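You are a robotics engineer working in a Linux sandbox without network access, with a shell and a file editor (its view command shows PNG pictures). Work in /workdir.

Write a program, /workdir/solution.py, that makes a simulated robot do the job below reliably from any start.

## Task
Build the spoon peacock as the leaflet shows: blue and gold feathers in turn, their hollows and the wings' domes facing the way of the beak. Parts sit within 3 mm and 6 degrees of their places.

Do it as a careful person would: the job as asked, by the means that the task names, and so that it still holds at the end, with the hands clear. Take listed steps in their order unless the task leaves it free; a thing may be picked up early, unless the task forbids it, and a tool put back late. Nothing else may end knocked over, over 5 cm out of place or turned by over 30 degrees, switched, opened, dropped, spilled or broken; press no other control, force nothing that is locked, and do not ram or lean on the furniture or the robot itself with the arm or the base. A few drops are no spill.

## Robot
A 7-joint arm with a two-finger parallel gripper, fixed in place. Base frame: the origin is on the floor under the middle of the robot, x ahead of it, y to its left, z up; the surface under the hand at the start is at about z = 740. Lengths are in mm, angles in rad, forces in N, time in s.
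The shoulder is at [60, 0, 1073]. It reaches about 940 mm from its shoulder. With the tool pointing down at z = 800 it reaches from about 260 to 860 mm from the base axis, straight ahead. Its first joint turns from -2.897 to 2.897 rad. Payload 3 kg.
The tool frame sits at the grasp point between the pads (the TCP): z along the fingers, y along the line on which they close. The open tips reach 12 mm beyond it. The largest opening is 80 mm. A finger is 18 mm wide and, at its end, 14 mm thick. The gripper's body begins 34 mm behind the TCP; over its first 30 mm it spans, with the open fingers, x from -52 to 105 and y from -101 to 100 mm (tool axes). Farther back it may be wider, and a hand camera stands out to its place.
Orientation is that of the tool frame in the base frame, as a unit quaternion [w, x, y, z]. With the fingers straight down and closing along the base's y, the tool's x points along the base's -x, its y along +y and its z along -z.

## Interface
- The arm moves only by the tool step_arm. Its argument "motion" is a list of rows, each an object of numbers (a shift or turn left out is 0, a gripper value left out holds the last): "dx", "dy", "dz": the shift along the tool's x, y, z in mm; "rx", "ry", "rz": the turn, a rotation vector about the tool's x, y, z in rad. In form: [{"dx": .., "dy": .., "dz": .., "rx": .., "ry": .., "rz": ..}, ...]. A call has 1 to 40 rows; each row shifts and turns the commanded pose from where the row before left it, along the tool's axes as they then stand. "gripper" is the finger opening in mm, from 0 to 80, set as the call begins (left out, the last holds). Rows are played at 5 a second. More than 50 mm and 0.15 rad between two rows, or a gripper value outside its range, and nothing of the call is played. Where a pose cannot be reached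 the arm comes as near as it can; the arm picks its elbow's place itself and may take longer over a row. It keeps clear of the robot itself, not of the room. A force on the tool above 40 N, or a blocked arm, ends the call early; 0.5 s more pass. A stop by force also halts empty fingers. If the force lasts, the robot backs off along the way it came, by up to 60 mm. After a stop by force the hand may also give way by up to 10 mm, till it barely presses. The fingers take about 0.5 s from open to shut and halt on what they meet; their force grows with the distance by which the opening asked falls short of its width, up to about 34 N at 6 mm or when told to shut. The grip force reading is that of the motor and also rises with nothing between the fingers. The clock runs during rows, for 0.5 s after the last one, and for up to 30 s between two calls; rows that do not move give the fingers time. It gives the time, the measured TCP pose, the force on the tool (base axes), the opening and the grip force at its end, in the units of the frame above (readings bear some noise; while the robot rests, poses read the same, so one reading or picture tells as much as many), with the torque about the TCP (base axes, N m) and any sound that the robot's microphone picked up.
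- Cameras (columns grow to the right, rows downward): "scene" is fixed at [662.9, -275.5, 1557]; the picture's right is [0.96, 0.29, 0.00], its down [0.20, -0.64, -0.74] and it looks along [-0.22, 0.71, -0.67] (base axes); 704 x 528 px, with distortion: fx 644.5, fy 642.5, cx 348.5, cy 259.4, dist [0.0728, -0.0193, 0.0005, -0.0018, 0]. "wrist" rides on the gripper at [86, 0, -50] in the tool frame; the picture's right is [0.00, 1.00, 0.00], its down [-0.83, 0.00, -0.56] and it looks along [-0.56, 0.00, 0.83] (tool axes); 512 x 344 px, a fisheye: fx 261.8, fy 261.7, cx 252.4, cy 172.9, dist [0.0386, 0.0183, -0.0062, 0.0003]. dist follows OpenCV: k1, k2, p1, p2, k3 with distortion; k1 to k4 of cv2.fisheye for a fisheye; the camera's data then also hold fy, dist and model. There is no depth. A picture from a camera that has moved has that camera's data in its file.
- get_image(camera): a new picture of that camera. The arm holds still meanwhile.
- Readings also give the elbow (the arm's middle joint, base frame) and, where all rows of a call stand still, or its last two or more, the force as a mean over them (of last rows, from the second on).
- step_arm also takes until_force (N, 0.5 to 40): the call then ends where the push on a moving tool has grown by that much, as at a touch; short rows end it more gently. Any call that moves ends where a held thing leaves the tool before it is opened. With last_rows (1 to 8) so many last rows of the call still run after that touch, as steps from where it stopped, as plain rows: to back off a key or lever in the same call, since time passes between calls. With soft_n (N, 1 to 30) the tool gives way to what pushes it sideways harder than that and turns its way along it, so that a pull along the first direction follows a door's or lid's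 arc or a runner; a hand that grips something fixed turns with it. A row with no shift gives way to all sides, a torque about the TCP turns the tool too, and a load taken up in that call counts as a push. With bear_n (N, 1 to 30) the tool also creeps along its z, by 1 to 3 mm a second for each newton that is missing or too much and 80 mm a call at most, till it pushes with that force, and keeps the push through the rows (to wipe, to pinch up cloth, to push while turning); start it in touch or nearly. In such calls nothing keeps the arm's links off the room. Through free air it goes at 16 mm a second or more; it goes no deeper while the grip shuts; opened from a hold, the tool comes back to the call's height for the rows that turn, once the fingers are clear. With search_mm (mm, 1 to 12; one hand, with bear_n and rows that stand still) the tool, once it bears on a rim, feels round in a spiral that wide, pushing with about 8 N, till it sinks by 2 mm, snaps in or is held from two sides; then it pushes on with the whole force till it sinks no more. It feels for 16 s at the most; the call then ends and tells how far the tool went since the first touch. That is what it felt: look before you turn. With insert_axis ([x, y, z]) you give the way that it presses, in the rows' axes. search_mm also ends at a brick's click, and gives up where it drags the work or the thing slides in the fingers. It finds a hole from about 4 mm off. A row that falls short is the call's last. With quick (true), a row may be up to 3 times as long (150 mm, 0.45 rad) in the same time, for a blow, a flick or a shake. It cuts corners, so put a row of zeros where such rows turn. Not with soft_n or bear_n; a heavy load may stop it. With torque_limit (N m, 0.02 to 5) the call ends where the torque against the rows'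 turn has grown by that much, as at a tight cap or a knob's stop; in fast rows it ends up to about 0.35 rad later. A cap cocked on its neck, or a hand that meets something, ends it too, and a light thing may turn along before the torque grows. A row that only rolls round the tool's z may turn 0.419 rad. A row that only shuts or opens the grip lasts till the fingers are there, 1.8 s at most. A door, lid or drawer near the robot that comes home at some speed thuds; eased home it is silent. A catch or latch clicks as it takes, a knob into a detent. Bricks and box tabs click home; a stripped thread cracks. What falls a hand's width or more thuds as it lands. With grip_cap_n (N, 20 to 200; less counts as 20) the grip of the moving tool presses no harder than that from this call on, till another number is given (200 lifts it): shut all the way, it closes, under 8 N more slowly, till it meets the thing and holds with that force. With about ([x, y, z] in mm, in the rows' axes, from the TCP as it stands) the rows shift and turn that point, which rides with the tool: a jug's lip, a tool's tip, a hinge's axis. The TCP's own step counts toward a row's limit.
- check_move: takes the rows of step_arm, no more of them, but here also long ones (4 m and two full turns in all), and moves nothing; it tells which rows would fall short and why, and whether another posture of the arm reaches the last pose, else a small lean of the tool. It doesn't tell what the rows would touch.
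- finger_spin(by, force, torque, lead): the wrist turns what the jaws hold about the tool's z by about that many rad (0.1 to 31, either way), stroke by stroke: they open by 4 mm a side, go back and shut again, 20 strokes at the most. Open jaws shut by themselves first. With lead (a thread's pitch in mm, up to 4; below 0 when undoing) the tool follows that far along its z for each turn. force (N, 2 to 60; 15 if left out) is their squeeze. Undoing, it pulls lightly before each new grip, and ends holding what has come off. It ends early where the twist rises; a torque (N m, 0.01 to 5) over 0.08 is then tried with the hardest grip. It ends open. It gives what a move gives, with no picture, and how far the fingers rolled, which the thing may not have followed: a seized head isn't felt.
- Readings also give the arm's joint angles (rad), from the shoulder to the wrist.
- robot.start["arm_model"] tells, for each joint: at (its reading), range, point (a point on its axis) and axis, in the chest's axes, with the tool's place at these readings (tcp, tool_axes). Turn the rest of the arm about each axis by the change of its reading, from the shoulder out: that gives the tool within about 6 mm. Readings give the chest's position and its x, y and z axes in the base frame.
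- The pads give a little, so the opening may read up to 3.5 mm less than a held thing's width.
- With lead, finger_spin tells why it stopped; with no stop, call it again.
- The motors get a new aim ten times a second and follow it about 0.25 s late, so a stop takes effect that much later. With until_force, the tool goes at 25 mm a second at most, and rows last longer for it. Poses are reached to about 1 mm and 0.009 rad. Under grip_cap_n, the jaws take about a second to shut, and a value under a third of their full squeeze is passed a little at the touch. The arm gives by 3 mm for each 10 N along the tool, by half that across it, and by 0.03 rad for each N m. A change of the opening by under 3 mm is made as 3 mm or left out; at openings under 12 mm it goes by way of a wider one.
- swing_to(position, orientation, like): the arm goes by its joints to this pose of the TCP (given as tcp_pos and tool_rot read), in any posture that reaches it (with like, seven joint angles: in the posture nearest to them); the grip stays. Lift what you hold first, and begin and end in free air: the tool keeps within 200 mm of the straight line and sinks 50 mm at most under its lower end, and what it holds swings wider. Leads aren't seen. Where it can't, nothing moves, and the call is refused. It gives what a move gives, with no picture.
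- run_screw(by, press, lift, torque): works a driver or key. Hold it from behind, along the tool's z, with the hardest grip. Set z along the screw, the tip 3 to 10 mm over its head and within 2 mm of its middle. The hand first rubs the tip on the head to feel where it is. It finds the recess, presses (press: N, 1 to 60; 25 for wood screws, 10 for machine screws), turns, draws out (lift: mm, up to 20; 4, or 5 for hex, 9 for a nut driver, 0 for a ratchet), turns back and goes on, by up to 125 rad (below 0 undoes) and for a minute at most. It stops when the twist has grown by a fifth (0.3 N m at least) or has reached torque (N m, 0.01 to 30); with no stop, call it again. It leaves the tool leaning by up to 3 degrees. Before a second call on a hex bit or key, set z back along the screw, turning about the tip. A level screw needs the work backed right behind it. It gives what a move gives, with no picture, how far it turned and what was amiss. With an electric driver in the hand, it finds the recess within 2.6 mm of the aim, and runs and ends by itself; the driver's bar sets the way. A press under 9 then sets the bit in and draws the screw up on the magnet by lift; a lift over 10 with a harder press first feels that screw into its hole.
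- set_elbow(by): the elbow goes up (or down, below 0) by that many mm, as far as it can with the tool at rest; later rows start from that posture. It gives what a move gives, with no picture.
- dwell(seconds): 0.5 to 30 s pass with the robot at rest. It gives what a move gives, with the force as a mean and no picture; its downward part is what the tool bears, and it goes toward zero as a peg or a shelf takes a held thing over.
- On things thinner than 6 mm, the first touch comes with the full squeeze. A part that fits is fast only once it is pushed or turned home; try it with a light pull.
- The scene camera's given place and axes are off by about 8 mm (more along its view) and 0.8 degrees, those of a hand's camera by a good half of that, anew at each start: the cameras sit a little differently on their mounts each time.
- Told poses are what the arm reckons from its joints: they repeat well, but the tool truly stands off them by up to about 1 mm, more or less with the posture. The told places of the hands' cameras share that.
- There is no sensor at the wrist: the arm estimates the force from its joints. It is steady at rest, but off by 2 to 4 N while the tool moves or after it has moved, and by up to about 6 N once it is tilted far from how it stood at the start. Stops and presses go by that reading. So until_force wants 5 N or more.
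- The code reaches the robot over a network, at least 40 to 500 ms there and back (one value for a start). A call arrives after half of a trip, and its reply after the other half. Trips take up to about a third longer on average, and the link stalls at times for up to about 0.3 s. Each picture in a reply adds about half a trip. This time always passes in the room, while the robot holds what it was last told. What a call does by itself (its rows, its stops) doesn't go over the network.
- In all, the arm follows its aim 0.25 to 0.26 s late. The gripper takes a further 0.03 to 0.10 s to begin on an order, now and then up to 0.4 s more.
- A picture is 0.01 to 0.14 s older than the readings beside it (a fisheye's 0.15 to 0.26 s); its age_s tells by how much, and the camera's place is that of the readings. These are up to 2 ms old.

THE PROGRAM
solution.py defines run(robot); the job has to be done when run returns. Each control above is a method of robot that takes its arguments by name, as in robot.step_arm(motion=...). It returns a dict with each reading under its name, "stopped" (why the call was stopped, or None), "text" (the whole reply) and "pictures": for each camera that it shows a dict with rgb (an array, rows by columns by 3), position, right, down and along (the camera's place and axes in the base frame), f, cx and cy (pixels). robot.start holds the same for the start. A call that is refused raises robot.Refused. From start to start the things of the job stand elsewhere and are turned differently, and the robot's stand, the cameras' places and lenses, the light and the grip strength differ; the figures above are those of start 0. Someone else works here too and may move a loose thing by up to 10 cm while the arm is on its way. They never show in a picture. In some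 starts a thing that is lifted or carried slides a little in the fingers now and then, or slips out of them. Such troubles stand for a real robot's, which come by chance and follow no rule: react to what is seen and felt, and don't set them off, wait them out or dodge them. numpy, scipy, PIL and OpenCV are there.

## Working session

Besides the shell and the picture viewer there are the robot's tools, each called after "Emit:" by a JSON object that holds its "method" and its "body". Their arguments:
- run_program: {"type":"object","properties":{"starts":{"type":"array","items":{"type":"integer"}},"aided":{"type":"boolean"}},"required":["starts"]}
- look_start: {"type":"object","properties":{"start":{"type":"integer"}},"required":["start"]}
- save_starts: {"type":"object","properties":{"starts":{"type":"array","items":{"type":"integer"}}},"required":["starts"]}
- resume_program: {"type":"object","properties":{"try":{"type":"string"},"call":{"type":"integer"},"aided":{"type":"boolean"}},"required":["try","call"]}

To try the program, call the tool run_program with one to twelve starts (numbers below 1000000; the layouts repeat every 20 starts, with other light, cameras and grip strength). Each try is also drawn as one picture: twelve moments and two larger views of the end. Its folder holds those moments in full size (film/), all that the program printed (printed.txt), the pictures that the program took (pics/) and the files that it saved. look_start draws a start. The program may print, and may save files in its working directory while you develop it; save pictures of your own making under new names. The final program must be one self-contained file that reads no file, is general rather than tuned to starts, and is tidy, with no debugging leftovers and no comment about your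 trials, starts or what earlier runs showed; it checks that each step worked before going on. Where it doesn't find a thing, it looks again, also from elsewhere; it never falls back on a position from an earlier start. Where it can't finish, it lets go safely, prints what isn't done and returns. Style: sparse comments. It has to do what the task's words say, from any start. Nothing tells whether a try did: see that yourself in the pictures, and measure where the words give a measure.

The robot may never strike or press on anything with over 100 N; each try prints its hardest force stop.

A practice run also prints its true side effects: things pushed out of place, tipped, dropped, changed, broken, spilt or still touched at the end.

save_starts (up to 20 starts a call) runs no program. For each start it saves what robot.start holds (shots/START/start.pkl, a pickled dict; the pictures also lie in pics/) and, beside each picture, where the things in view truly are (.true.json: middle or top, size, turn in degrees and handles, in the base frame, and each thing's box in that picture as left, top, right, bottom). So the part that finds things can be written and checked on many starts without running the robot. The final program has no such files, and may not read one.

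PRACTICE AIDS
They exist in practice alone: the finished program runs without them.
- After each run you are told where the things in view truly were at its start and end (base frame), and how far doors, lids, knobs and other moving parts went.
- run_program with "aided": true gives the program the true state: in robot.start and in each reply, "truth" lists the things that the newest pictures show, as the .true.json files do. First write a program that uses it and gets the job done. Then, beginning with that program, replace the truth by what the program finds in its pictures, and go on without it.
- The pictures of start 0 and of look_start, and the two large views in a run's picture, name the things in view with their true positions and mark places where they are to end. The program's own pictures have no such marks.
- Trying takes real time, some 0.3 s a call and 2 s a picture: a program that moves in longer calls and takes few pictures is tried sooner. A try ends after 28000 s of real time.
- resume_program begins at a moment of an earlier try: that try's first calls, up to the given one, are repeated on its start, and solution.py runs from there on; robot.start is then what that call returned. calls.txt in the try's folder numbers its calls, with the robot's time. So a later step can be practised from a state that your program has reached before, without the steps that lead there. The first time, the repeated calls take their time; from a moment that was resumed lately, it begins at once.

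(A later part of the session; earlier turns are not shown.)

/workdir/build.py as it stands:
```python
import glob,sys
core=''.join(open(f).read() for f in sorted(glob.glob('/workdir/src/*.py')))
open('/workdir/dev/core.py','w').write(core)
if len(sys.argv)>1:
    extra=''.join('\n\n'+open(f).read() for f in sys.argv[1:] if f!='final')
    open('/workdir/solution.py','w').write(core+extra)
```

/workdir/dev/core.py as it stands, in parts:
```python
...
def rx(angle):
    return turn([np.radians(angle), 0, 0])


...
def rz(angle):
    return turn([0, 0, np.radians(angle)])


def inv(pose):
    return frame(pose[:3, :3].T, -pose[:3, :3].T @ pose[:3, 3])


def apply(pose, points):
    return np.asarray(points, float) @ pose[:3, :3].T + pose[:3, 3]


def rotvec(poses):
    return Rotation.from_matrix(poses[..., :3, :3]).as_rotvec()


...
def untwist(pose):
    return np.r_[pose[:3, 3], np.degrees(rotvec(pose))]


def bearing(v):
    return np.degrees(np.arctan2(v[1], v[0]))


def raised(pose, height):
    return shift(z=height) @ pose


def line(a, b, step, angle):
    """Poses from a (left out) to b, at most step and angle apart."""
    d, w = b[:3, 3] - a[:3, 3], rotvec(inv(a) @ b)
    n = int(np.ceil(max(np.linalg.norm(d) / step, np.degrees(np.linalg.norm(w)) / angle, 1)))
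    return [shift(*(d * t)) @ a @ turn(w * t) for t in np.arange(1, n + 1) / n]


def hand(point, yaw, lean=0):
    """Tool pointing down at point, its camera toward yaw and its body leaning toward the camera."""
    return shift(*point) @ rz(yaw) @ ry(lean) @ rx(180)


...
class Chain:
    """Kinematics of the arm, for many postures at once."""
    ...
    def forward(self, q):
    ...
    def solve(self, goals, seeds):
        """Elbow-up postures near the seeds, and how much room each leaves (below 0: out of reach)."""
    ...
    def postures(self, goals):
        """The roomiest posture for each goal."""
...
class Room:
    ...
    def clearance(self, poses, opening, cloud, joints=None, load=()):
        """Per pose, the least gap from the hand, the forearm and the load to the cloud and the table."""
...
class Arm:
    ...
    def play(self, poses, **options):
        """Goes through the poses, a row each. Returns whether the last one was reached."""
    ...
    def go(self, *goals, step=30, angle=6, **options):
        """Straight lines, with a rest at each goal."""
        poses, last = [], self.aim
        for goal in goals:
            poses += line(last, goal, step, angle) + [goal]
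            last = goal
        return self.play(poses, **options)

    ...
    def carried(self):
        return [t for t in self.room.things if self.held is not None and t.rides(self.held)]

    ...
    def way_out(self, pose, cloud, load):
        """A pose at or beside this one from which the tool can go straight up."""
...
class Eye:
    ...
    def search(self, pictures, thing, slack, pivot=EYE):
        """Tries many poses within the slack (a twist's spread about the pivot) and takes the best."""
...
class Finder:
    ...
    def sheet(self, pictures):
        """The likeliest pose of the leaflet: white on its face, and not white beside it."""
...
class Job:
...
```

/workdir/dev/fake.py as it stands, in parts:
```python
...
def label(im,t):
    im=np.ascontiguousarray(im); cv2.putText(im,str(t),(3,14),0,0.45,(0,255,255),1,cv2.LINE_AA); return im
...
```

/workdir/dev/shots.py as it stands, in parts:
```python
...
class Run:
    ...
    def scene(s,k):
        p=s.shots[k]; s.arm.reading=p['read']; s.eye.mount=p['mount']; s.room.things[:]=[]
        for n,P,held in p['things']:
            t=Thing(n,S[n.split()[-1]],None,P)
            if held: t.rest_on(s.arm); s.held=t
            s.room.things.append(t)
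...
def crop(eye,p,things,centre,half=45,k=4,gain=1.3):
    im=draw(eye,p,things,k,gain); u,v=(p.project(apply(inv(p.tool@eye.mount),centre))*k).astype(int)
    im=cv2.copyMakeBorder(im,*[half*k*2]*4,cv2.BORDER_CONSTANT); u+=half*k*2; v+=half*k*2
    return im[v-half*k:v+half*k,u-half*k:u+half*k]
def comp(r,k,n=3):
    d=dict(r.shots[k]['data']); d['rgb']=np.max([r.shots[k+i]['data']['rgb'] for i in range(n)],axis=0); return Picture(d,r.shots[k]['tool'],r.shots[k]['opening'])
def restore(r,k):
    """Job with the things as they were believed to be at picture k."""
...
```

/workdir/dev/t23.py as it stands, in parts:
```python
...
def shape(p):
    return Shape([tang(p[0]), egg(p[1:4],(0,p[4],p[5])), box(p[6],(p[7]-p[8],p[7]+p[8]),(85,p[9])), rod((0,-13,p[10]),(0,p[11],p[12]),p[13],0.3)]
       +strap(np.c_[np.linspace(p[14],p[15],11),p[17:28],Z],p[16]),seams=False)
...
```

```bash
cd /workdir && python build.py && cat > dev/t27.py <<'E'
from shots import *
def load(n,c):
    r=Run(n); d=pickle.load(open(glob.glob(f'/workdir/runs/{n}*')[0]+f'/route{c}.pkl','rb'))
    r.shots.append(d); j=restore(r,-1); j.arm.aim=d['aim']; return r,j,d['goal']
def nearest(j,pose,load):
    out=[]
    for t in j.room.things:
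        if t not in j.arm.carried():
            out.append((j.room.clearance([pose],j.arm.opening,apply(t.pose,t.shape.skin),load=load)[0].round(1),t.name))
    return sorted(out)[:2]
def why(j,goal):
    self=j.arm
    cloud, load = self.room.cloud(self.carried()), self.load()
    q_goal, room = self.chain.postures([goal])
    ends = np.array([self.way_out(pose, cloud, load) for pose in (self.aim, goal)])
    gaps = self.room.clearance(ends, self.opening, cloud, load=load)
    print('q now',np.array(self.reading['joint angles']),'goal',q_goal,room,'gaps',gaps,[e[:3,3] for e in ends],[nearest(j,e,load) for e in ends])
    heights = ends[:, 2, 3].min() + np.array([0, 30, 60, 100, 140, 190, 240, 300, 370, 450])
    (up, q_up), (down, q_down) = map(self.ladder, ends, (self.reading["joint angles"], q_goal[0]), [heights] * 2)
    print(len(up),len(down))
    for k in range(min(len(up), len(down))):
        c=[self.room.clearance(line(u[max(k - 1, 0)], u[k], 10, 5), self.opening, cloud, load=load).min() for u in (up,down)]
        n = int(np.abs(q_down[k] - q_up[k]).max() / 0.04) + 2
        poses, _, joints = self.chain.forward(np.linspace(q_up[k], q_down[k], n))
        a=self.room.clearance(poses, self.opening, cloud, joints, load)
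        print(k,up[k][:3,3],down[k][:3,3],np.array(c),n,a.argmin(),a.min().round(1))
if __name__=='__main__':
  for n,c in (('022_start44',479),('022_start44',516),('022_start46',592),('022_start49',740),('022_start50',351),('022_start41',596)):
    r,j,goal=load(n,c); print('==',n,c); why(j,goal)
E
cd dev && python t27.py; tail -22 ../runs/022_start41/log.txt | head -0; grep -B22 -m1 "stopped on its way" ../runs/022_start41/log.txt | cut -c1-250
```

```text
== 022_start44 479
q now [ 1.05  1.19 -0.29  0.46  0.27  1.24  0.  ] goal [[ 1.29  0.5  -0.01  1.9  -1.44  0.91  1.28]] [0.8] gaps [46.04 27.12] [array([540.9, 703.8, 993.6]), array([352.34, 607.19, 926.25])] [[(np.float64(46.0), 'gold feather'), (np.float64(51.1), 'leaflet')], [(np.float64(27.1), 'blue feather'), (np.float64(27.3), 'blue feather')]]
3 10
0 [540.9 703.8 993.6] [352.34 607.19 926.25] [46.04 27.12] 37 12 0.0
1 [540.9 703.8 993.6] [352.34 607.19 956.25] [46.04 24.06] 36 27 0.0
2 [540.9 703.8 993.6] [352.34 607.19 986.25] [46.04 23.82] 36 27 0.0
== 022_start44 516
q now [ 1.32  0.35 -0.39  2.55  1.85  0.4   1.01] goal [[ 0.96  0.89 -0.    1.08 -0.03  0.64  0.06]] [0.58] gaps [11.18 36.42] [array([334.98, 322.26, 785.47]), array([ 558.11,  705.91, 1000.08])] [[(np.float64(11.2), 'block'), (np.float64(11.2), 'blue feather')], [(np.float64(36.4), 'leaflet'), (np.float64(45.3), 'gold feather')]]
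5 10
0 [334.98 322.26 785.47] [ 558.11  705.91 1000.08] [11.18 36.42] 49 12 0.0
1 [334.98 322.26 815.47] [ 558.11  705.91 1000.08] [21.18 36.42] 45 9 0.0
2 [334.98 322.26 845.47] [ 558.11  705.91 1000.08] [51.18 36.42] 41 10 0.0
3 [334.98 322.26 885.47] [ 558.11  705.91 1000.08] [60.   36.42] 42 19 0.0
4 [334.98 322.26 925.47] [ 558.11  705.91 1000.08] [60.   36.42] 45 20 0.0
== 022_start46 592
q now [ 0.59  1.16  0.42  0.45 -0.39  1.55 -0.  ] goal [[ 0.72  1.01  0.    0.73  0.    1.39 -0.06]] [0.23] gaps [34.9  29.03] [array([668. , 516.1, 999.2]), array([657.25, 523.86, 981.22])] [[(np.float64(34.9), 'leaflet'), (np.float64(60.0), 'block')], [(np.float64(29.0), 'leaflet'), (np.float64(53.5), 'blue feather')]]
0 9
== 022_start49 740
q now [ 1.05  1.54 -1.24  2.52 -0.45  0.27 -0.84] goal [[-0.93  0.7   0.45  2.15 -0.67 -0.08 -0.02]] [0.24] gaps [28.47 41.45] [array([ 429.52, -340.16,  886.64]), array([ 646.43, -214.9 ,  811.7 ])] [[(np.float64(28.5), 'block'), (np.float64(33.5), 'crest')], [(np.float64(41.5), 'leaflet'), (np.float64(50.1), 'block')]]
5 10
0 [ 429.52 -340.16  886.64] [ 646.43 -214.9   811.7 ] [28.47 41.45] 36 16 -77.3
1 [ 429.52 -340.16  886.64] [ 617.96 -205.43  841.7 ] [28.47 49.3 ] 36 15 -67.1
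2 [ 429.52 -340.16  886.64] [ 589.49 -195.97  871.7 ] [28.47 60.  ] 35 13 -59.6
3 [ 429.52 -340.16  911.7 ] [ 646.43 -214.9   911.7 ] [34.07 60.  ] 53 20 -60.8
4 [ 429.52 -340.16  951.7 ] [ 646.43 -214.9   951.7 ] [46.65 60.  ] 38 16 -95.8
== 022_start50 351
q now [ 1.61  0.95 -0.9   1.35  0.76  1.19 -0.2 ] goal [[ 0.91  0.2   0.02  2.67 -0.32 -0.26  0.15]] [0.32] gaps [39.98 20.44] [array([453.45, 615.7 , 921.98]), array([323.24, 428.25, 881.53])] [[(np.float64(40.0), 'leaflet'), (np.float64(48.0), 'blue feather')], [(np.float64(20.4), 'gold feather'), (np.float64(24.2), 'plinth')]]
10 2
0 [453.45 615.7  921.98] [323.24 428.25 881.53] [39.98 20.44] 33 10 0.0
1 [453.45 615.7  921.98] [323.24 428.25 911.53] [39.98 20.66] 32 11 0.0
== 022_start41 596
q now [-0.01  0.8  -0.6   1.72 -0.15  1.28 -0.85] goal [[-0.52  0.75 -0.    1.69 -0.55  1.37 -0.59]] [0.98] gaps [33.38 12.36] [array([ 493.1, -356.4,  836.3]), array([ 488.44, -354.25,  806.89])] [[(np.float64(33.4), 'blue feather'), (np.float64(39.5), 'crest')], [(np.float64(12.4), 'block'), (np.float64(17.6), 'crest')]]
10 10
0 [ 493.1 -356.4  836.3] [ 488.44 -354.25  806.89] [33.38 12.36] 3 2 12.4
1 [ 493.1  -356.4   836.89] [ 488.44 -354.25  836.89] [33.5  21.55] 2 1 31.2
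2 [ 493.1  -356.4   866.89] [ 488.44 -354.25  866.89] [36.24 34.31] 2 1 43.2
3 [ 493.1  -356.4   906.89] [ 488.44 -354.25  906.89] [49.29 48.65] 2 0 60.0
4 [ 493.1  -356.4   946.89] [ 488.44 -354.25  946.89] [60. 60.] 2 0 60.0
5 [ 493.1  -356.4   996.89] [ 488.44 -354.25  996.89] [60. 60.] 2 0 60.0
6 [ 493.1  -356.4  1046.89] [ 488.44 -354.25 1046.89] [60. 60.] 2 0 60.0
7 [ 493.1  -356.4  1106.89] [ 488.44 -354.25 1106.89] [60. 60.] 2 0 60.0
8 [ 493.1  -356.4  1176.89] [ 488.44 -354.25 1176.89] [60. 60.] 2 0 60.0
9 [ 493.1  -356.4  1256.89] [ 488.44 -354.25 1256.89] [60. 60.] 2 0 60.0
 888.0 c571    fit [206] plinth 0.61 [-0.   0.  -0.4 -0.  -0.   0.1] body 0.47 [-0.3  0.2 -0.   0.2  0.  -0. ]
 888.0 c571      at [ 0.7  0.6 45.1 -0.2 -0.1 -0.5] F [ 1.6  3.1 -2.3]
 888.0 c571     fit_held 0
 890.0 c573    fit [206, 207] plinth 0.60 [-0.2 -0.1 -0.2 -0.  -0.   0.1] body 0.49 [-0.4  0.2  0.1  0.3  0.2 -0.3]
 892.6 c575    creep [0.5 0.7 0.6] [-0.2 -0.   0. ]
 894.0 c577    fit [208] plinth 0.64 [-0.4 -0.3  0.1 -0.  -0.   0.1] body 0.55 [-0.3 -0.2  0.1  0.2  0.3  0.2]
 894.0 c577      at [ 0.1  0.8  9.5 -0.1 -0.3 -0.4] F [1.8 2.4 1. ]
 895.9 c579    fit [209] plinth 0.65 [ 0.  -0.2  0.1  0.  -0.  -0.1] body 0.56 [-0.1 -0.1 -0.2  0.   0.5  0.3]
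 895.9 c579      at [-0.4  0.9  0.7  0.1 -0.6 -0.6] F [4.2 1.5 4.9]
 900.1 c582    [0. 0. 0. 0. 0. 0.] q [ 0.4  0.  -0.3  2.6 -1.7  0.7  1.4] F [ 1.6 -0.4  2.7]
 900.1 c582 study wing
 907.5 c586     study 0.53
 907.5 c586    [ 0.  -0.   0.9  3.4 -4.2 -0.5] truth [-48.1  -8.5 140.9] off [-0.5  0.8  0.2] tilt 50 vs 49.5
 907.5 c586 plan neck
 907.5 c586    grip 12 to None [ 579.1 -324.6  767.   114.6   25.  -121.5]
 907.5 c586 take neck 
 921.4 c589    fit [212] neck 0.58 [-0.  -0.5 -0.1 -0.2  0.   0.3]
 922.9 c591    fit [212, 213] neck 0.57 [-0.  -0.  -0.1  0.   0.  -0.4]
 926.1 c593    creep [ 0.  -0.3  0.5] [-0.4 -0.  -0.1]
 927.5 c594    open 5.9 err [-0.4  0.  -0.1  0.  -0.1 -0. ] q [ 0.3  0.5 -0.5  2.5 -0.1  0.9 -0.4] F [-0.2  2.3  1.7]
 929.6 c595 lay neck 
 929.6 c596    ! stopped in row 21: the arm was blocked (forearm on something outside); the commanded pose is now the measured one [] F [0.1, -0.1, 1.6] open 5.9
 934.7 c596 TROUBLE Moved the arm was stopped on its way ['advance', 'lay', 'travel2', 'travel'] [ 493.1 -356.4  836.3]
```

```bash
cd /workdir && sed -n '590,600p' runs/022_start41/calls.txt | cut -c1-400; python - <<'E'
import pickle,numpy as np
np.set_printoptions(precision=3,suppress=True,linewidth=200)
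f=open('runs/022_start41/shots.pkl','rb'); s=pickle.load(f)
for k,v in s['arm_model'].items(): print(k,np.array(v))
print(s['text'][:1500])
E
ls runs/022_start41/film runs/022_start41/pics | head -30; cat runs/022_start41/printed.txt | tail -8
```

```text
590 922.9 s step_arm
591 923.0 s get_image
592 924.7 s step_arm
593 926.1 s step_arm
594 927.5 s step_arm
595 929.6 s step_arm
596 934.7 s step_arm
597 937.6 s step_arm
598 942.7 s step_arm
599 942.8 s get_image
600 946.7 s step_arm
at [ 0.04  -0.273 -0.273  2.563 -0.097  0.845 -0.159]
range [[-2.862  2.862]
 [-1.728  1.728]
 [-2.862  2.862]
 [ 0.105  3.037]
 [-2.862  2.862]
 [-0.576  3.124]
 [-3.648  2.077]]
point [[ 60.    0.    0. ]
 [ 60.    0.    0. ]
 [-25.2  -3.4 304.3]
 [ 52.2 -22.6 325.7]
 [388.2 -84.5 132. ]
 [388.2 -84.5 132. ]
 [475.1 -98.3  25. ]]
axis [[ 0.     0.     1.   ]
 [-0.04   0.999  0.   ]
 [-0.27  -0.011  0.963]
 [ 0.221  0.973  0.073]
 [ 0.738 -0.118 -0.664]
 [ 0.158  0.987  0.   ]
 [-0.     0.    -1.   ]]
slides [False False False False False False False]
tcp [475.  -98.3 -75. ]
tool_axes [[-1.  0.  0.]
 [ 0.  1.  0.]
 [-0.  0. -1.]]
time: 0.0
tcp_pos: [475.1, -98.4, 998.1]
tool_rot: [0.0, 0.0, 1.0, 0.0]
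force: [0.0, 0.0, 0.0]
moment: [0.0, 0.0, 0.0]
opening: 80.0
grasp_force: 0.1
joint angles: [0.04, -0.272, -0.274, 2.562, -0.098, 0.845, -0.159]
elbow: [52.0, -22.9, 1399.0]
chest position: [0.1, 0.1, 1072.9]
chest axes: [[1.0, 0.0, 0.0], [0.0, 1.0, 0.0], [0.0, 0.0, 1.0]]
runs/022_start41/film:
00_0s.png
01_39s.png
02_78s.png
03_114s.png
04_170s.png
05_239s.png
06_297s.png
07_427s.png
08_592s.png
09_731s.png
10_856s.png
11_967s.png

runs/022_start41/pics:
000_scene.json
000_scene.png
000_wrist.json
000_wrist.png
004_wrist.json
004_wrist.png
006_wrist.json
006_wrist.png
009_wrist.json
009_wrist.png
011_wrist.json
011_wrist.png
014_wrist.json
014_wrist.png
016_wrist.json
no place before the leaflet is in reach
no place before the leaflet is in reach
no place before the leaflet is in reach
no place before the leaflet is in reach
no place before the leaflet is in reach
no place before the leaflet is in reach
no place before the leaflet is in reach
seated 13 real 1101 pictures 221
```

```bash
cd /workdir/dev && cat > t28.py <<'E'
from shots import *
def spheres(chain,q):
    pose,axes,pts=chain.forward(np.array([q])); pose,axes,pts=pose[0],axes[0],pts[0]
    elbow,wrist,side,along=pts[3],pts[5],axes[5],axes[4]
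    return pose,wrist,side,along,pts
ims=[]
for n in ('022_start41','022_start44','022_start46','022_start49'):
    r=Run(n); c=r.start['pictures']['scene']; im=cv2.resize(c['rgb'][...,::-1],None,fx=1,fy=1)
    pose,wrist,side,along,pts=spheres(r.arm.chain,r.start['joint angles'])
    Rm=np.array([c['right'],c['down'],c['along']])
    def ball(p,rad,col):
        v=Rm@(p-c['position']); u=v[:2]/v[2]; u=u*(1+c['dist'][0]*(u@u)); cv2.circle(im,(int(u[0]*c['f']+c['cx']),int(u[1]*c['f']+c['cy'])),int(rad*c['f']/v[2]),col,1)
    ball(wrist,55,(0,255,0)); ball(wrist+80*side,50,(0,0,255)); ball(wrist-80*side,50,(255,0,0)); ball(wrist-220*along,55,(0,255,0)); ball(apply(pose,(0,0,-200)),50,(0,255,255)); ball(pts[3],60,(0,255,0))
    ims.append(im)
sheet(ims,2,'../v/a.png')
E
python t28.py
```

```text
(no output)
```

View /workdir/v/a.png

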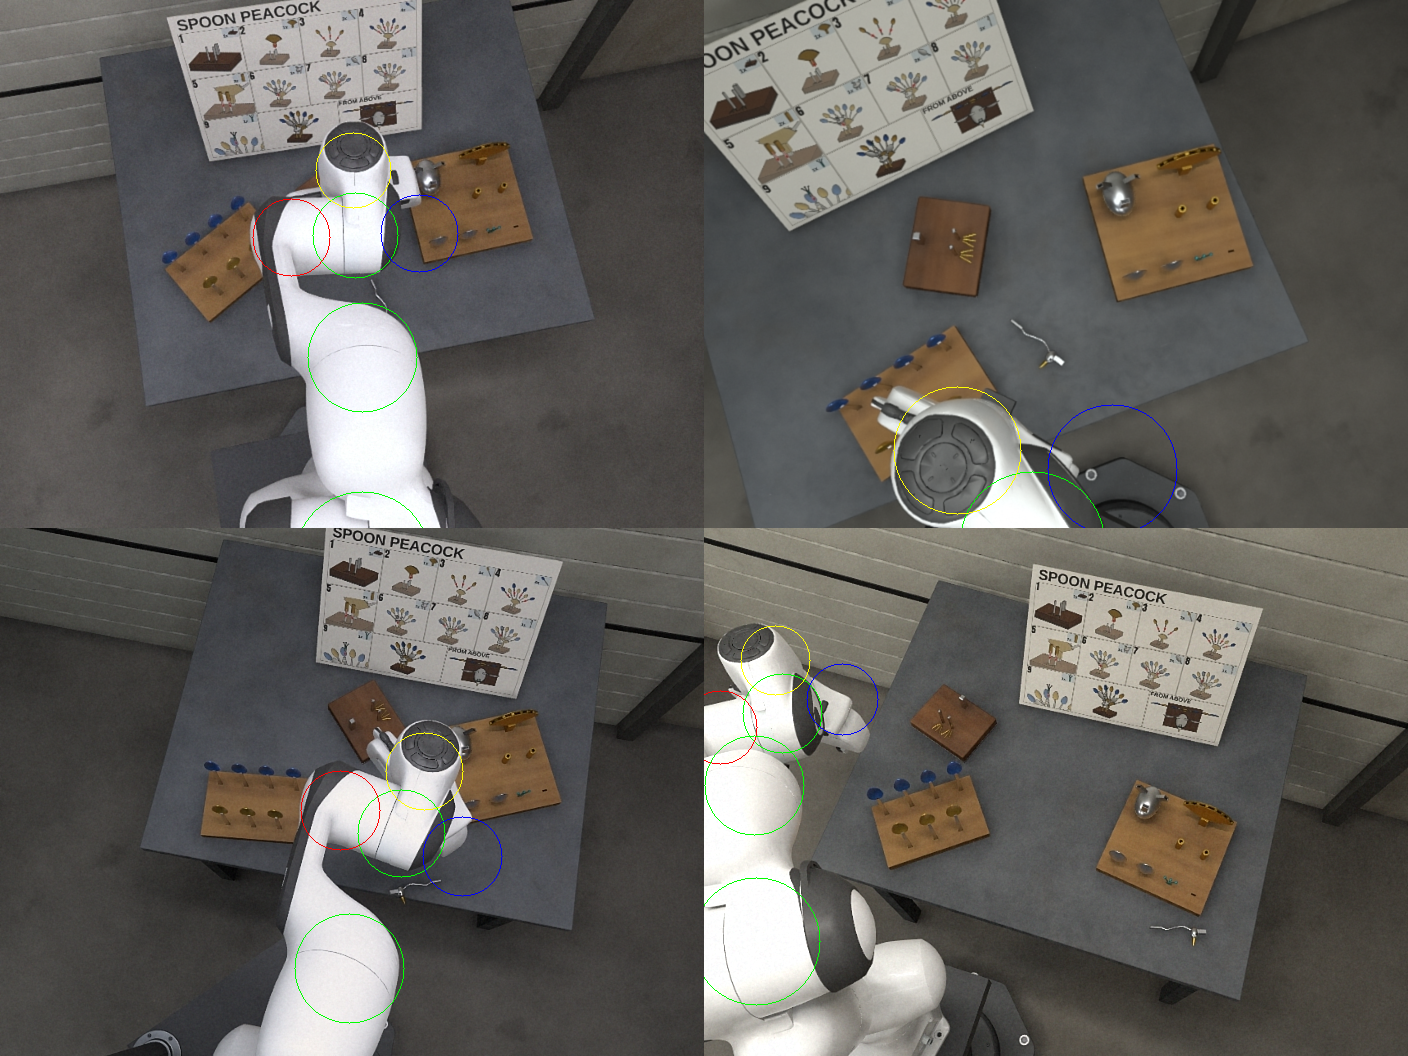

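```bash
cd /workdir && cat > dev/exp3.py <<'E'
import pickle
def run(robot):
    j=Job(robot); a=j.arm; rng=np.random.default_rng(int(abs(a.pose[0,3]))); data=[]
    a.go(raised(a.aim,1180-a.aim[2,3]))
    az=bearing(j.finder.centre)
    for k in range(45):
        while True:
            b=az+rng.uniform(-30,30); r=rng.uniform(380,680)
            g=rz(b)@hand((r,0,rng.uniform(1100,1200)),180+rng.uniform(-100,100),rng.uniform(-30,45))@rx(rng.choice([0,0,0,1])*rng.uniform(-50,50))
            q,room=a.chain.postures([g])
            if room[0]<0.2: continue
            q0=np.array(a.reading['joint angles']); n=int(np.abs(q[0]-q0).max()/0.09)+2
            P=a.chain.forward(np.linspace(q0,q[0],n))[0]
            if P[:,2,3].min()>1070: break
        poses=[];last=a.aim
        for p in [*P[1:-1],g]: poses+=line(last,p,45,8); last=p
        start=a.aim; t=a.reading['time']
        ok=a.play(poses+[g]); data.append(dict(kind='move',start=start,poses=poses,q0=q0,goal=q[0],q1=np.array(a.reading['joint angles']),ok=ok,dt=a.reading['time']-t,elbow=a.reading['elbow'],text=a.reading['text'][:300]))
        if k%3==2:
            q0=np.array(a.reading['joint angles']); t=a.reading['time']; before=a.pose; e0=a.reading['elbow']
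            try:
                a.reading=robot.set_elbow(by=200)
                data.append(dict(kind='elbow',q0=q0,q1=np.array(a.reading['joint angles']),dt=a.reading['time']-t,err=untwist(inv(before)@a.pose),e0=e0,elbow=a.reading['elbow'],text=a.reading['text'][:300]))
            except robot.Refused as e: data.append(dict(kind='refused',q0=q0,text=str(e)))
    pickle.dump((robot.start,data),open('moves.pkl','wb'))
E
python build.py dev/exp3.py
```

```text
(no output)
```

Emit:
{"method": "run_program", "body": {"starts": [41,44], "aided": true}}

```text
start 41: the program ran to its end; ended at 196 s after 61 calls; force stops 0; side effects: none; picture: runs/023_start41/film.png
truly, at the start (base frame, mm): peacock plinth middle [571.0, -95.0, 780.0], turned 28.0 degrees; tail fan middle [598.0, -374.0, 803.0], turned -88.0 degrees; blue feather middle [498.0, 217.0, 812.0], turned -60.0 degrees; gold feather middle [441.0, 155.0, 812.0], turned -60.0 degrees; blue feather middle [523.0, 174.0, 812.0], turned -60.0 degrees; gold feather middle [466.0, 112.0, 812.0], turned -60.0 degrees; blue feather middle [548.0, 131.0, 812.0], turned -60.0 degrees; gold feather middle [492.0, 69.0, 812.0], turned -60.0 degrees; blue feather middle [573.0, 87.0, 812.0], turned -60.0 degrees; leg tube middle [533.0, -351.0, 777.0], turned -88.0 degrees; leg tube middle [534.0, -401.0, 777.0], turned -88.0 degrees; peacock body middle [575.0, -264.0, 795.0], turned -88.0 degrees; wing middle [449.0, -258.0, 785.0], turned -88.0 degrees; wing middle [451.0, -313.0, 785.0], turned -88.0 degrees; peacock neck middle [361.0, -124.0, 747.0], turned 123.0 degrees; crest middle [457.0, -363.0, 769.0], turned -88.0 degrees
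truly, at the end (base frame, mm): peacock plinth middle [571.0, -95.0, 780.0], turned 28.0 degrees; tail fan middle [598.0, -374.0, 803.0], turned -88.0 degrees; blue feather middle [498.0, 217.0, 812.0], turned -60.0 degrees; blue feather middle [548.0, 131.0, 812.0], turned -60.0 degrees; blue feather middle [573.0, 87.0, 812.0], turned -60.0 degrees; leg tube middle [533.0, -351.0, 777.0], turned -88.0 degrees; leg tube middle [534.0, -401.0, 777.0], turned -88.0 degrees; peacock body middle [575.0, -264.0, 795.0], turned -88.0 degrees; wing middle [449.0, -258.0, 785.0], turned -88.0 degrees; wing middle [451.0, -313.0, 785.0], turned -88.0 degrees; peacock neck middle [361.0, -124.0, 747.0], turned 123.0 degrees; crest middle [457.0, -363.0, 769.0], turned -88.0 degrees; leaflet middle [793.0, -75.0, 873.0], turned -92.0 degrees; feather block middle [496.0, 129.0, 750.0], turned -60.0 degrees

start 44: the program ran to its end; ended at 223 s after 61 calls; force stops 0; side effects: none; picture: runs/023_start44/film.png
truly, at the start (base frame, mm): peacock plinth middle [421.0, 546.0, 780.0], turned 17.0 degrees; tail fan middle [678.0, 270.0, 803.0], turned -51.0 degrees; blue feather middle [158.0, 559.0, 812.0], turned -32.0 degrees; gold feather middle [137.0, 478.0, 812.0], turned -32.0 degrees; blue feather middle [201.0, 533.0, 812.0], turned -32.0 degrees; gold feather middle [180.0, 452.0, 812.0], turned -32.0 degrees; blue feather middle [243.0, 507.0, 812.0], turned -32.0 degrees; gold feather middle [223.0, 426.0, 812.0], turned -32.0 degrees; blue feather middle [286.0, 481.0, 812.0], turned -32.0 degrees; leg tube middle [612.0, 248.0, 777.0], turned -51.0 degrees; leg tube middle [643.0, 209.0, 777.0], turned -51.0 degrees; peacock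 body middle [593.0, 342.0, 795.0], turned -51.0 degrees; wing middle [489.0, 271.0, 785.0], turned -51.0 degrees; wing middle [524.0, 228.0, 785.0], turned -51.0 degrees; peacock neck middle [336.0, 366.0, 747.0], turned -173.0 degrees; crest middle [559.0, 193.0, 769.0], turned -51.0 degrees
truly, at the end (base frame, mm): peacock plinth middle [421.0, 546.0, 780.0], turned 17.0 degrees; tail fan middle [678.0, 270.0, 803.0], turned -51.0 degrees; blue feather middle [158.0, 559.0, 812.0], turned -32.0 degrees; gold feather middle [137.0, 478.0, 812.0], turned -32.0 degrees; blue feather middle [201.0, 533.0, 812.0], turned -32.0 degrees; gold feather middle [180.0, 452.0, 812.0], turned -32.0 degrees; blue feather middle [243.0, 507.0, 812.0], turned -32.0 degrees; gold feather middle [223.0, 426.0, 812.0], turned -32.0 degrees; blue feather middle [286.0, 481.0, 812.0], turned -32.0 degrees; leg tube middle [612.0, 248.0, 777.0], turned -51.0 degrees; leg tube middle [643.0, 209.0, 777.0], turned -51.0 degrees; peacock body middle [593.0, 342.0, 795.0], turned -51.0 degrees; wing middle [489.0, 271.0, 785.0], turned -51.0 degrees; wing middle [524.0, 228.0, 785.0], turned -51.0 degrees; peacock neck middle [336.0, 366.0, 747.0], turned -173.0 degrees; crest middle [559.0, 193.0, 769.0], turned -51.0 degrees
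```

```bash
cd /workdir/dev && cat > t29.py <<'E'
from shots import *
for s in (41,44):
    start,data=pickle.load(open(f'../runs/023_start{s}/moves.pkl','rb')); ch=Chain(start)
    def follow(q,poses,w=np.ones(7),sub=2):
        for g in poses:
            for _ in range(sub):
                pose,axes,pts=ch.forward(q[None]); pose,axes,pts=pose[0],axes[0],pts[0]
                e=np.r_[(g-pose)[:3,3]/1000,rotvec(g@inv(pose))]
                J=np.c_[np.cross(axes,pose[:3,3]-pts)/1000,axes]
                q=q+(w[:,None]*J)@np.linalg.solve(J.T@(w[:,None]*J)+1e-5*np.eye(6),e)
        return q
    for d in data[:34]:
        if d['kind']=='move':
            p=follow(d['q0'],d['poses'])
            print('mv',d['ok'],len(d['poses']),round(d['dt'],1),'q0[2] %.2f'%d['q0'][2],'got',d['q1'],'minnorm',p[[2,4,5,6]],'plan',d['goal'][[2,4,5,6]])
        elif d['kind']=='elbow': print('  EL',round(d['dt'],1),d['q0'][[2,4,5,6]],d['q1'][[2,4,5,6]],d['e0'][2],d['elbow'][2],d['err'])
        else: print(d)
E
python t29.py
```

```text
mv True 15 3.8 q0[2] -0.22 got [-0.07 -0.07 -0.59  2.04 -0.21  1.19 -1.39] minnorm [-0.61 -0.21  1.19 -1.39] plan [-0.   -0.17  1.18 -1.42]
mv True 12 3.2 q0[2] -0.59 got [ 0.12 -0.59 -0.15  2.29 -0.19  1.55 -0.76] minnorm [-0.14 -0.18  1.55 -0.77] plan [ 0.   -0.11  1.53 -0.84]
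mv True 28 6.4 q0[2] -0.15 got [-0.37 -0.38  0.36  2.39 -0.53  1.06  1.66] minnorm [ 0.36 -0.53  1.06  1.65] plan [ 0.16 -0.61  1.1   1.71]
  EL 0.9 [ 0.36 -0.53  1.06  1.66] [ 0.36 -0.53  1.06  1.66] 1394.9 1394.9 [ 0.04 -0.08 -0.15  0.08 -0.07 -0.03]
mv True 27 6.2 q0[2] 0.36 got [ 0.32 -0.27 -0.14  2.27  0.42  0.58 -0.73] minnorm [-0.14  0.42  0.58 -0.73] plan [-0.    0.48  0.6  -0.77]
mv True 20 4.8 q0[2] -0.14 got [ 0.41  0.17 -0.01  1.8  -0.47  1.25 -1.3 ] minnorm [-0.01 -0.47  1.25 -1.3 ] plan [-0.   -0.47  1.25 -1.3 ]
mv True 2 1.2 q0[2] -0.01 got [ 0.38  0.06 -0.01  1.82 -0.33  1.33 -1.31] minnorm [-0.02 -0.33  1.33 -1.31] plan [-0.   -0.33  1.34 -1.31]
  EL 0.9 [-0.01 -0.33  1.33 -1.31] [-0.01 -0.33  1.33 -1.31] 1382.9 1382.9 [-0.14 -0.12  0.16  0.    0.    0.  ]
mv True 13 3.4 q0[2] -0.01 got [ 0.28 -0.81 -0.33  2.65  0.56  1.13 -1.53] minnorm [-0.31  0.58  1.14 -1.54] plan [-0.    0.8   1.32 -1.73]
mv True 20 4.7 q0[2] -0.33 got [-0.17 -0.92  0.03  2.68 -0.54  1.1   0.23] minnorm [ 0.37 -0.14  0.98 -0.1 ] plan [-0.   -0.57  1.12  0.25]
mv True 10 2.8 q0[2] 0.03 got [ 0.09 -0.26 -0.21  2.36 -0.64  0.25 -0.41] minnorm [-0.22 -0.66  0.25 -0.4 ] plan [-0.01 -0.52  0.22 -0.5 ]
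  EL 0.9 [-0.21 -0.64  0.25 -0.41] [-0.21 -0.65  0.25 -0.41] 1399.1 1399.1 [0.25 0.16 0.01 0.04 0.03 0.1 ]
mv True 15 3.8 q0[2] -0.21 got [ 0.22 -0.1  -0.12  1.93 -0.25  1.54 -0.77] minnorm [-0.13 -0.25  1.55 -0.77] plan [ 0.   -0.23  1.55 -0.78]
mv True 9 2.7 q0[2] -0.12 got [ 0.1  -0.93 -0.38  2.69  0.01  1.17 -1.08] minnorm [-0.36  0.03  1.18 -1.1 ] plan [ 0.    0.36  1.24 -1.4 ]
mv True 17 4.1 q0[2] -0.38 got [-0.34 -0.73  0.28  2.68 -0.12  0.45  0.1 ] minnorm [ 0.27 -0.12  0.44  0.09] plan [-0.01 -0.51  0.5   0.37]
  EL 1.2 [ 0.28 -0.12  0.45  0.1 ] [ 0.13 -0.34  0.47  0.26] 1361.1 1366.0 [ 0.03 -0.36 -0.19 -0.15 -0.01 -0.07]
mv True 11 3.0 q0[2] 0.13 got [-0.2  -0.66  0.03  2.48  0.08  1.42  0.56] minnorm [0.03 0.08 1.42 0.56] plan [0.   0.06 1.41 0.58]
mv True 10 2.8 q0[2] 0.03 got [-0.39 -0.15 -0.28  2.05 -0.02  1.36  0.21] minnorm [-0.28 -0.02  1.36  0.22] plan [0.   0.02 1.36 0.18]
mv True 16 4.1 q0[2] -0.28 got [ 0.2  -0.79 -0.13  2.69  0.45  0.97 -0.85] minnorm [-0.12  0.45  0.97 -0.86] plan [ 0.01  0.57  1.03 -0.95]
  EL 0.9 [-0.13  0.45  0.97 -0.85] [-0.13  0.45  0.97 -0.85] 1353.9 1353.8 [ 0.34 -0.28 -0.26  0.    0.    0.  ]
mv True 11 3.0 q0[2] -0.13 got [-0.23 -0.61  0.25  2.75  0.29  0.33 -0.16] minnorm [ 0.25  0.3   0.32 -0.17] plan [-0.   -0.08  0.31  0.1 ]
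mv True 6 2.0 q0[2] 0.25 got [-0.37 -0.2   0.22  2.26  0.09  0.74 -0.09] minnorm [ 0.24  0.09  0.74 -0.1 ] plan [ 0.    0.02  0.74 -0.04]
mv True 10 2.8 q0[2] 0.22 got [-0.66 -0.19 -0.1   2.24  0.    0.7  -0.06] minnorm [-0.08  0.01  0.7  -0.06] plan [-0.    0.03  0.7  -0.08]
  EL 0.9 [-0.1   0.    0.7  -0.06] [-0.1   0.    0.7  -0.06] 1399.2 1398.9 [-0.34  0.19  0.14 -0.03  0.01 -0.14]
mv True 18 4.4 q0[2] -0.10 got [-0.32 -0.34  0.43  2.29  0.11  1.13  0.66] minnorm [0.42 0.11 1.13 0.66] plan [ 0.   -0.04  1.12  0.78]
mv True 12 3.2 q0[2] 0.43 got [-0.18 -0.36  0.29  2.12 -0.01  1.59 -0.46] minnorm [ 0.28 -0.01  1.59 -0.45] plan [ 0.   -0.09  1.59 -0.37]
mv True 6 2.0 q0[2] 0.29 got [-0.18 -0.65  0.02  2.44  0.25  1.14 -0.86] minnorm [ 0.    0.24  1.14 -0.85] plan [-0.    0.24  1.14 -0.85]
  EL 0.9 [ 0.02  0.25  1.14 -0.86] [ 0.02  0.25  1.14 -0.86] 1374.1 1374.1 [-0.08 -0.06  0.03  0.    0.    0.  ]
mv True 22 5.2 q0[2] 0.02 got [-0.79 -0.05  0.31  2.15 -0.53  0.67  1.05] minnorm [ 0.36 -0.54  0.67  1.06] plan [ 0.   -0.56  0.68  1.08]
mv True 11 3.0 q0[2] 0.31 got [-0.84 -0.4   0.01  2.31  0.04  1.51  0.13] minnorm [0.   0.04 1.51 0.13] plan [-0.    0.04  1.51  0.13]
mv True 8 2.7 q0[2] 0.01 got [-0.9  -0.9   0.22  2.72  0.08  0.8   0.19] minnorm [ 0.13 -0.04  0.8   0.28] plan [-0.01 -0.21  0.81  0.41]
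  EL 0.9 [0.22 0.08 0.8  0.19] [0.22 0.08 0.81 0.19] 1333.0 1333.0 [ 0.01 -0.12  0.34 -0.01  0.03 -0.05]
mv True 22 5.2 q0[2] 0.22 got [-0.5  -0.01  0.42  1.79 -0.22  1.69 -0.6 ] minnorm [ 0.45 -0.22  1.69 -0.6 ] plan [ 0.   -0.22  1.69 -0.59]
mv True 9 2.6 q0[2] 0.42 got [-0.29 -0.26  0.53  2.23  0.2   1.12 -1.32] minnorm [ 0.51  0.19  1.12 -1.32] plan [ 0.    0.06  1.11 -1.21]
mv True 22 5.3 q0[2] 0.03 got [ 1.33 -0.3  -0.32  2.15 -0.29  1.51 -0.68] minnorm [-0.31 -0.29  1.51 -0.69] plan [ 0.   -0.21  1.48 -0.76]
mv True 13 3.4 q0[2] -0.32 got [ 1.42 -0.79 -0.6   2.59  0.34  0.86 -1.25] minnorm [-0.6   0.34  0.86 -1.25] plan [-0.    0.84  1.12 -1.62]
mv True 15 3.9 q0[2] -0.60 got [ 0.76 -0.84  0.1   2.69  0.08  0.77 -0.  ] minnorm [ 0.11  0.08  0.78 -0.  ] plan [-0.   -0.05  0.78  0.1 ]
  EL 1.0 [ 0.1   0.08  0.77 -0.  ] [ 0.1   0.08  0.77 -0.  ] 1345.0 1345.0 [ 0.    0.    0.    0.03  0.16 -0.12]
mv True 20 4.8 q0[2] 0.10 got [ 0.42 -0.32  0.04  2.21  0.24  1.45  0.84] minnorm [0.03 0.24 1.45 0.84] plan [0.   0.23 1.44 0.85]
mv True 17 4.2 q0[2] 0.04 got [ 0.91 -0.44  0.19  2.33 -0.06  1.4  -0.68] minnorm [ 0.19 -0.05  1.4  -0.68] plan [ 0.   -0.12  1.41 -0.61]
mv True 12 3.3 q0[2] 0.19 got [ 0.63 -0.18  0.13  2.06  0.2   1.75  0.34] minnorm [0.11 0.19 1.74 0.34] plan [-0.    0.18  1.74  0.36]
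  EL 1.0 [0.13 0.2  1.75 0.34] [0.13 0.19 1.75 0.34] 1399.0 1399.0 [ 0.13  0.04 -0.04  0.02 -0.11  0.01]
mv True 16 4.0 q0[2] 0.13 got [ 0.53 -0.58 -0.3   2.52  0.15  0.93 -0.93] minnorm [-0.28  0.17  0.93 -0.93] plan [ 0.    0.36  0.97 -1.09]
mv True 8 2.5 q0[2] -0.30 got [ 0.97 -0.87 -0.26  2.73  0.4   1.02 -1.4 ] minnorm [-0.27  0.39  1.02 -1.4 ] plan [ 0.01  0.64  1.14 -1.61]
mv True 35 7.9 q0[2] -0.26 got [ 0.55  0.07  0.58  1.83 -0.35  1.3   1.76] minnorm [ 0.58 -0.35  1.3   1.76] plan [-0.02 -0.32  1.29  1.74]
  EL 0.9 [ 0.58 -0.35  1.3   1.76] [ 0.58 -0.35  1.3   1.76] 1384.0 1384.0 [ 0.05 -0.05 -0.12  0.    0.    0.  ]
mv True 31 7.1 q0[2] 0.58 got [ 0.61 -0.02  0.69  1.88 -0.15  1.39 -0.96] minnorm [ 0.7  -0.15  1.38 -0.97] plan [ 0.   -0.16  1.39 -0.95]
mv True 10 2.8 q0[2] 0.69 got [ 0.41  0.01  0.5   1.82 -0.03  1.54 -0.1 ] minnorm [ 0.5  -0.03  1.54 -0.1 ] plan [ 0.   -0.02  1.54 -0.11]
mv True 7 2.3 q0[2] 0.50 got [ 0.47 -0.41  0.38  2.35 -0.    1.34 -0.77] minnorm [ 0.39 -0.    1.34 -0.77] plan [ 0.   -0.15  1.36 -0.64]
  EL 1.0 [ 0.38 -0.    1.34 -0.77] [ 0.38 -0.    1.34 -0.76] 1393.0 1393.0 [-0.1  -0.1  -0.02 -0.02  0.    0.16]
mv True 8 2.4 q0[2] 0.38 got [ 0.69 -0.33  0.44  2.16  0.15  1.28 -1.15] minnorm [ 0.44  0.15  1.28 -1.16] plan [-0.    0.01  1.26 -1.04]
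mv True 10 3.0 q0[2] 0.44 got [ 0.49 -0.06  0.14  2.1   0.43  1.   -1.44] minnorm [ 0.13  0.42  1.01 -1.44] plan [ 0.    0.42  1.   -1.43]
mv True 24 5.7 q0[2] 0.14 got [ 1.01  0.35  0.34  1.32 -0.08  1.54  0.76] minnorm [ 0.33 -0.08  1.54  0.75] plan [0.   0.03 1.54 0.69]
  EL 0.9 [ 0.34 -0.08  1.54  0.76] [ 0.34 -0.08  1.54  0.76] 1343.1 1343.1 [-0.1 -0.2 -0.2  0.   0.   0. ]
mv True 15 3.9 q0[2] 0.34 got [ 0.67 -0.79 -0.08  2.61  0.26  0.91  0.35] minnorm [-0.06  0.27  0.91  0.33] plan [0.   0.34 0.92 0.28]
mv True 11 3.0 q0[2] -0.08 got [ 0.57 -0.13  0.29  2.07  0.06  1.21  1.24] minnorm [0.28 0.06 1.21 1.24] plan [0.01 0.02 1.21 1.27]
mv True 34 7.7 q0[2] 0.29 got [ 0.81 -0.26 -0.06  2.12  0.27  1.31 -1.74] minnorm [-0.03  0.28  1.31 -1.74] plan [-0.    0.29  1.31 -1.74]
  EL 0.9 [-0.06  0.27  1.31 -1.74] [-0.06  0.27  1.31 -1.74] 1400.0 1400.0 [ 0.06  0.07 -0.02 -0.01  0.02 -0.04]
mv True 18 4.5 q0[2] -0.06 got [ 0.78 -0.41  0.3   2.42  0.69  0.56 -0.26] minnorm [ 0.29  0.69  0.56 -0.25] plan [ 0.    0.49  0.49 -0.12]
mv True 18 4.4 q0[2] 0.30 got [ 0.37 -0.28  0.4   2.2   0.27  1.25  1.21] minnorm [0.4  0.27 1.26 1.21] plan [0.02 0.17 1.24 1.29]
mv True 10 2.9 q0[2] 0.40 got [ 0.62 -0.26  0.46  2.1   0.27  1.23  0.24] minnorm [0.46 0.27 1.22 0.24] plan [0.   0.15 1.2  0.34]
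  EL 0.9 [0.46 0.27 1.23 0.24] [0.46 0.27 1.23 0.24] 1397.1 1397.1 [-0.41  0.54 -0.62  0.01 -0.01  0.15]
mv True 13 3.5 q0[2] 0.46 got [ 0.41  0.21  0.24  1.47 -0.12  1.66 -0.33] minnorm [ 0.24 -0.12  1.67 -0.33] plan [ 0.   -0.07  1.66 -0.36]
mv True 13 3.4 q0[2] 0.24 got [ 0.42 -0.78  0.03  2.57  0.15  1.21 -0.74] minnorm [ 0.05  0.17  1.21 -0.75] plan [-0.    0.13  1.21 -0.71]
mv True 26 6.1 q0[2] 0.03 got [-0.16 -0.7   0.53  2.53  0.1   1.41  1.36] minnorm [0.61 0.16 1.42 1.3 ] plan [ 0.18 -0.09  1.41  1.57]
  EL 1.3 [0.53 0.1  1.41 1.36] [ 0.28 -0.04  1.41  1.51] 1360.0 1376.1 [-0.16 -0.06  0.15  0.    0.    0.  ]
mv True 31 7.1 q0[2] 0.28 got [ 0.31  0.1  -0.12  1.76  0.26  1.2  -1.27] minnorm [-0.15  0.26  1.2  -1.27] plan [ 0.    0.24  1.2  -1.26]
mv True 10 2.9 q0[2] -0.12 got [ 0.3  -0.27 -0.04  2.11  0.02  1.25 -0.38] minnorm [-0.05  0.01  1.25 -0.38] plan [-0.    0.02  1.25 -0.39]
```

```bash
cd /workdir/dev && cat > t30.py <<'E'
from shots import *
import re
def inspections(n):
    """(kind, first picture of the inspection, pick picture)"""
    r=Run(n); out=[]; calls=[s['calls'] for s in r.shots]
    for l in open(glob.glob(f'/workdir/runs/{n}*')[0]+'/log.txt'):
        m=re.search(r'c(\d+) inspect (.*\S)',l)
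        if m:
            k=int(np.searchsorted(calls,int(m[1]),side='right'))
            if k+2<len(calls) and calls[k+2]-calls[k]==4 and any(h for _,_,h in r.shots[k]['things']) and np.linalg.norm((r.shots[k]['tool']-r.shots[k+2]['tool'])[:3,3])<45: out.append((m[2],k))
    return r,out
if __name__=='__main__':
    ims=[]
    for s,kinds in ((41,'tube body wing'),(50,'tube'),(40,'body'),(45,'body tube'),(44,'wing'),(49,'neck body wing'),(46,'tube')):
        r,L=inspections(f'022_start{s}')
        for kind in kinds.split():
            k=next(k for n,k in L if n==kind); r.scene(k); P=comp(r,k); t=r.held
            ims.append(label(crop(r.eye,P,[t],apply(t.pose,t.shape.middle),half=58,k=3,gain=1.1),f'{s} {kind} {k}'))
    sheet(ims,4,'../v/a.png')
E
python t30.py
```

```text
(no output)
```

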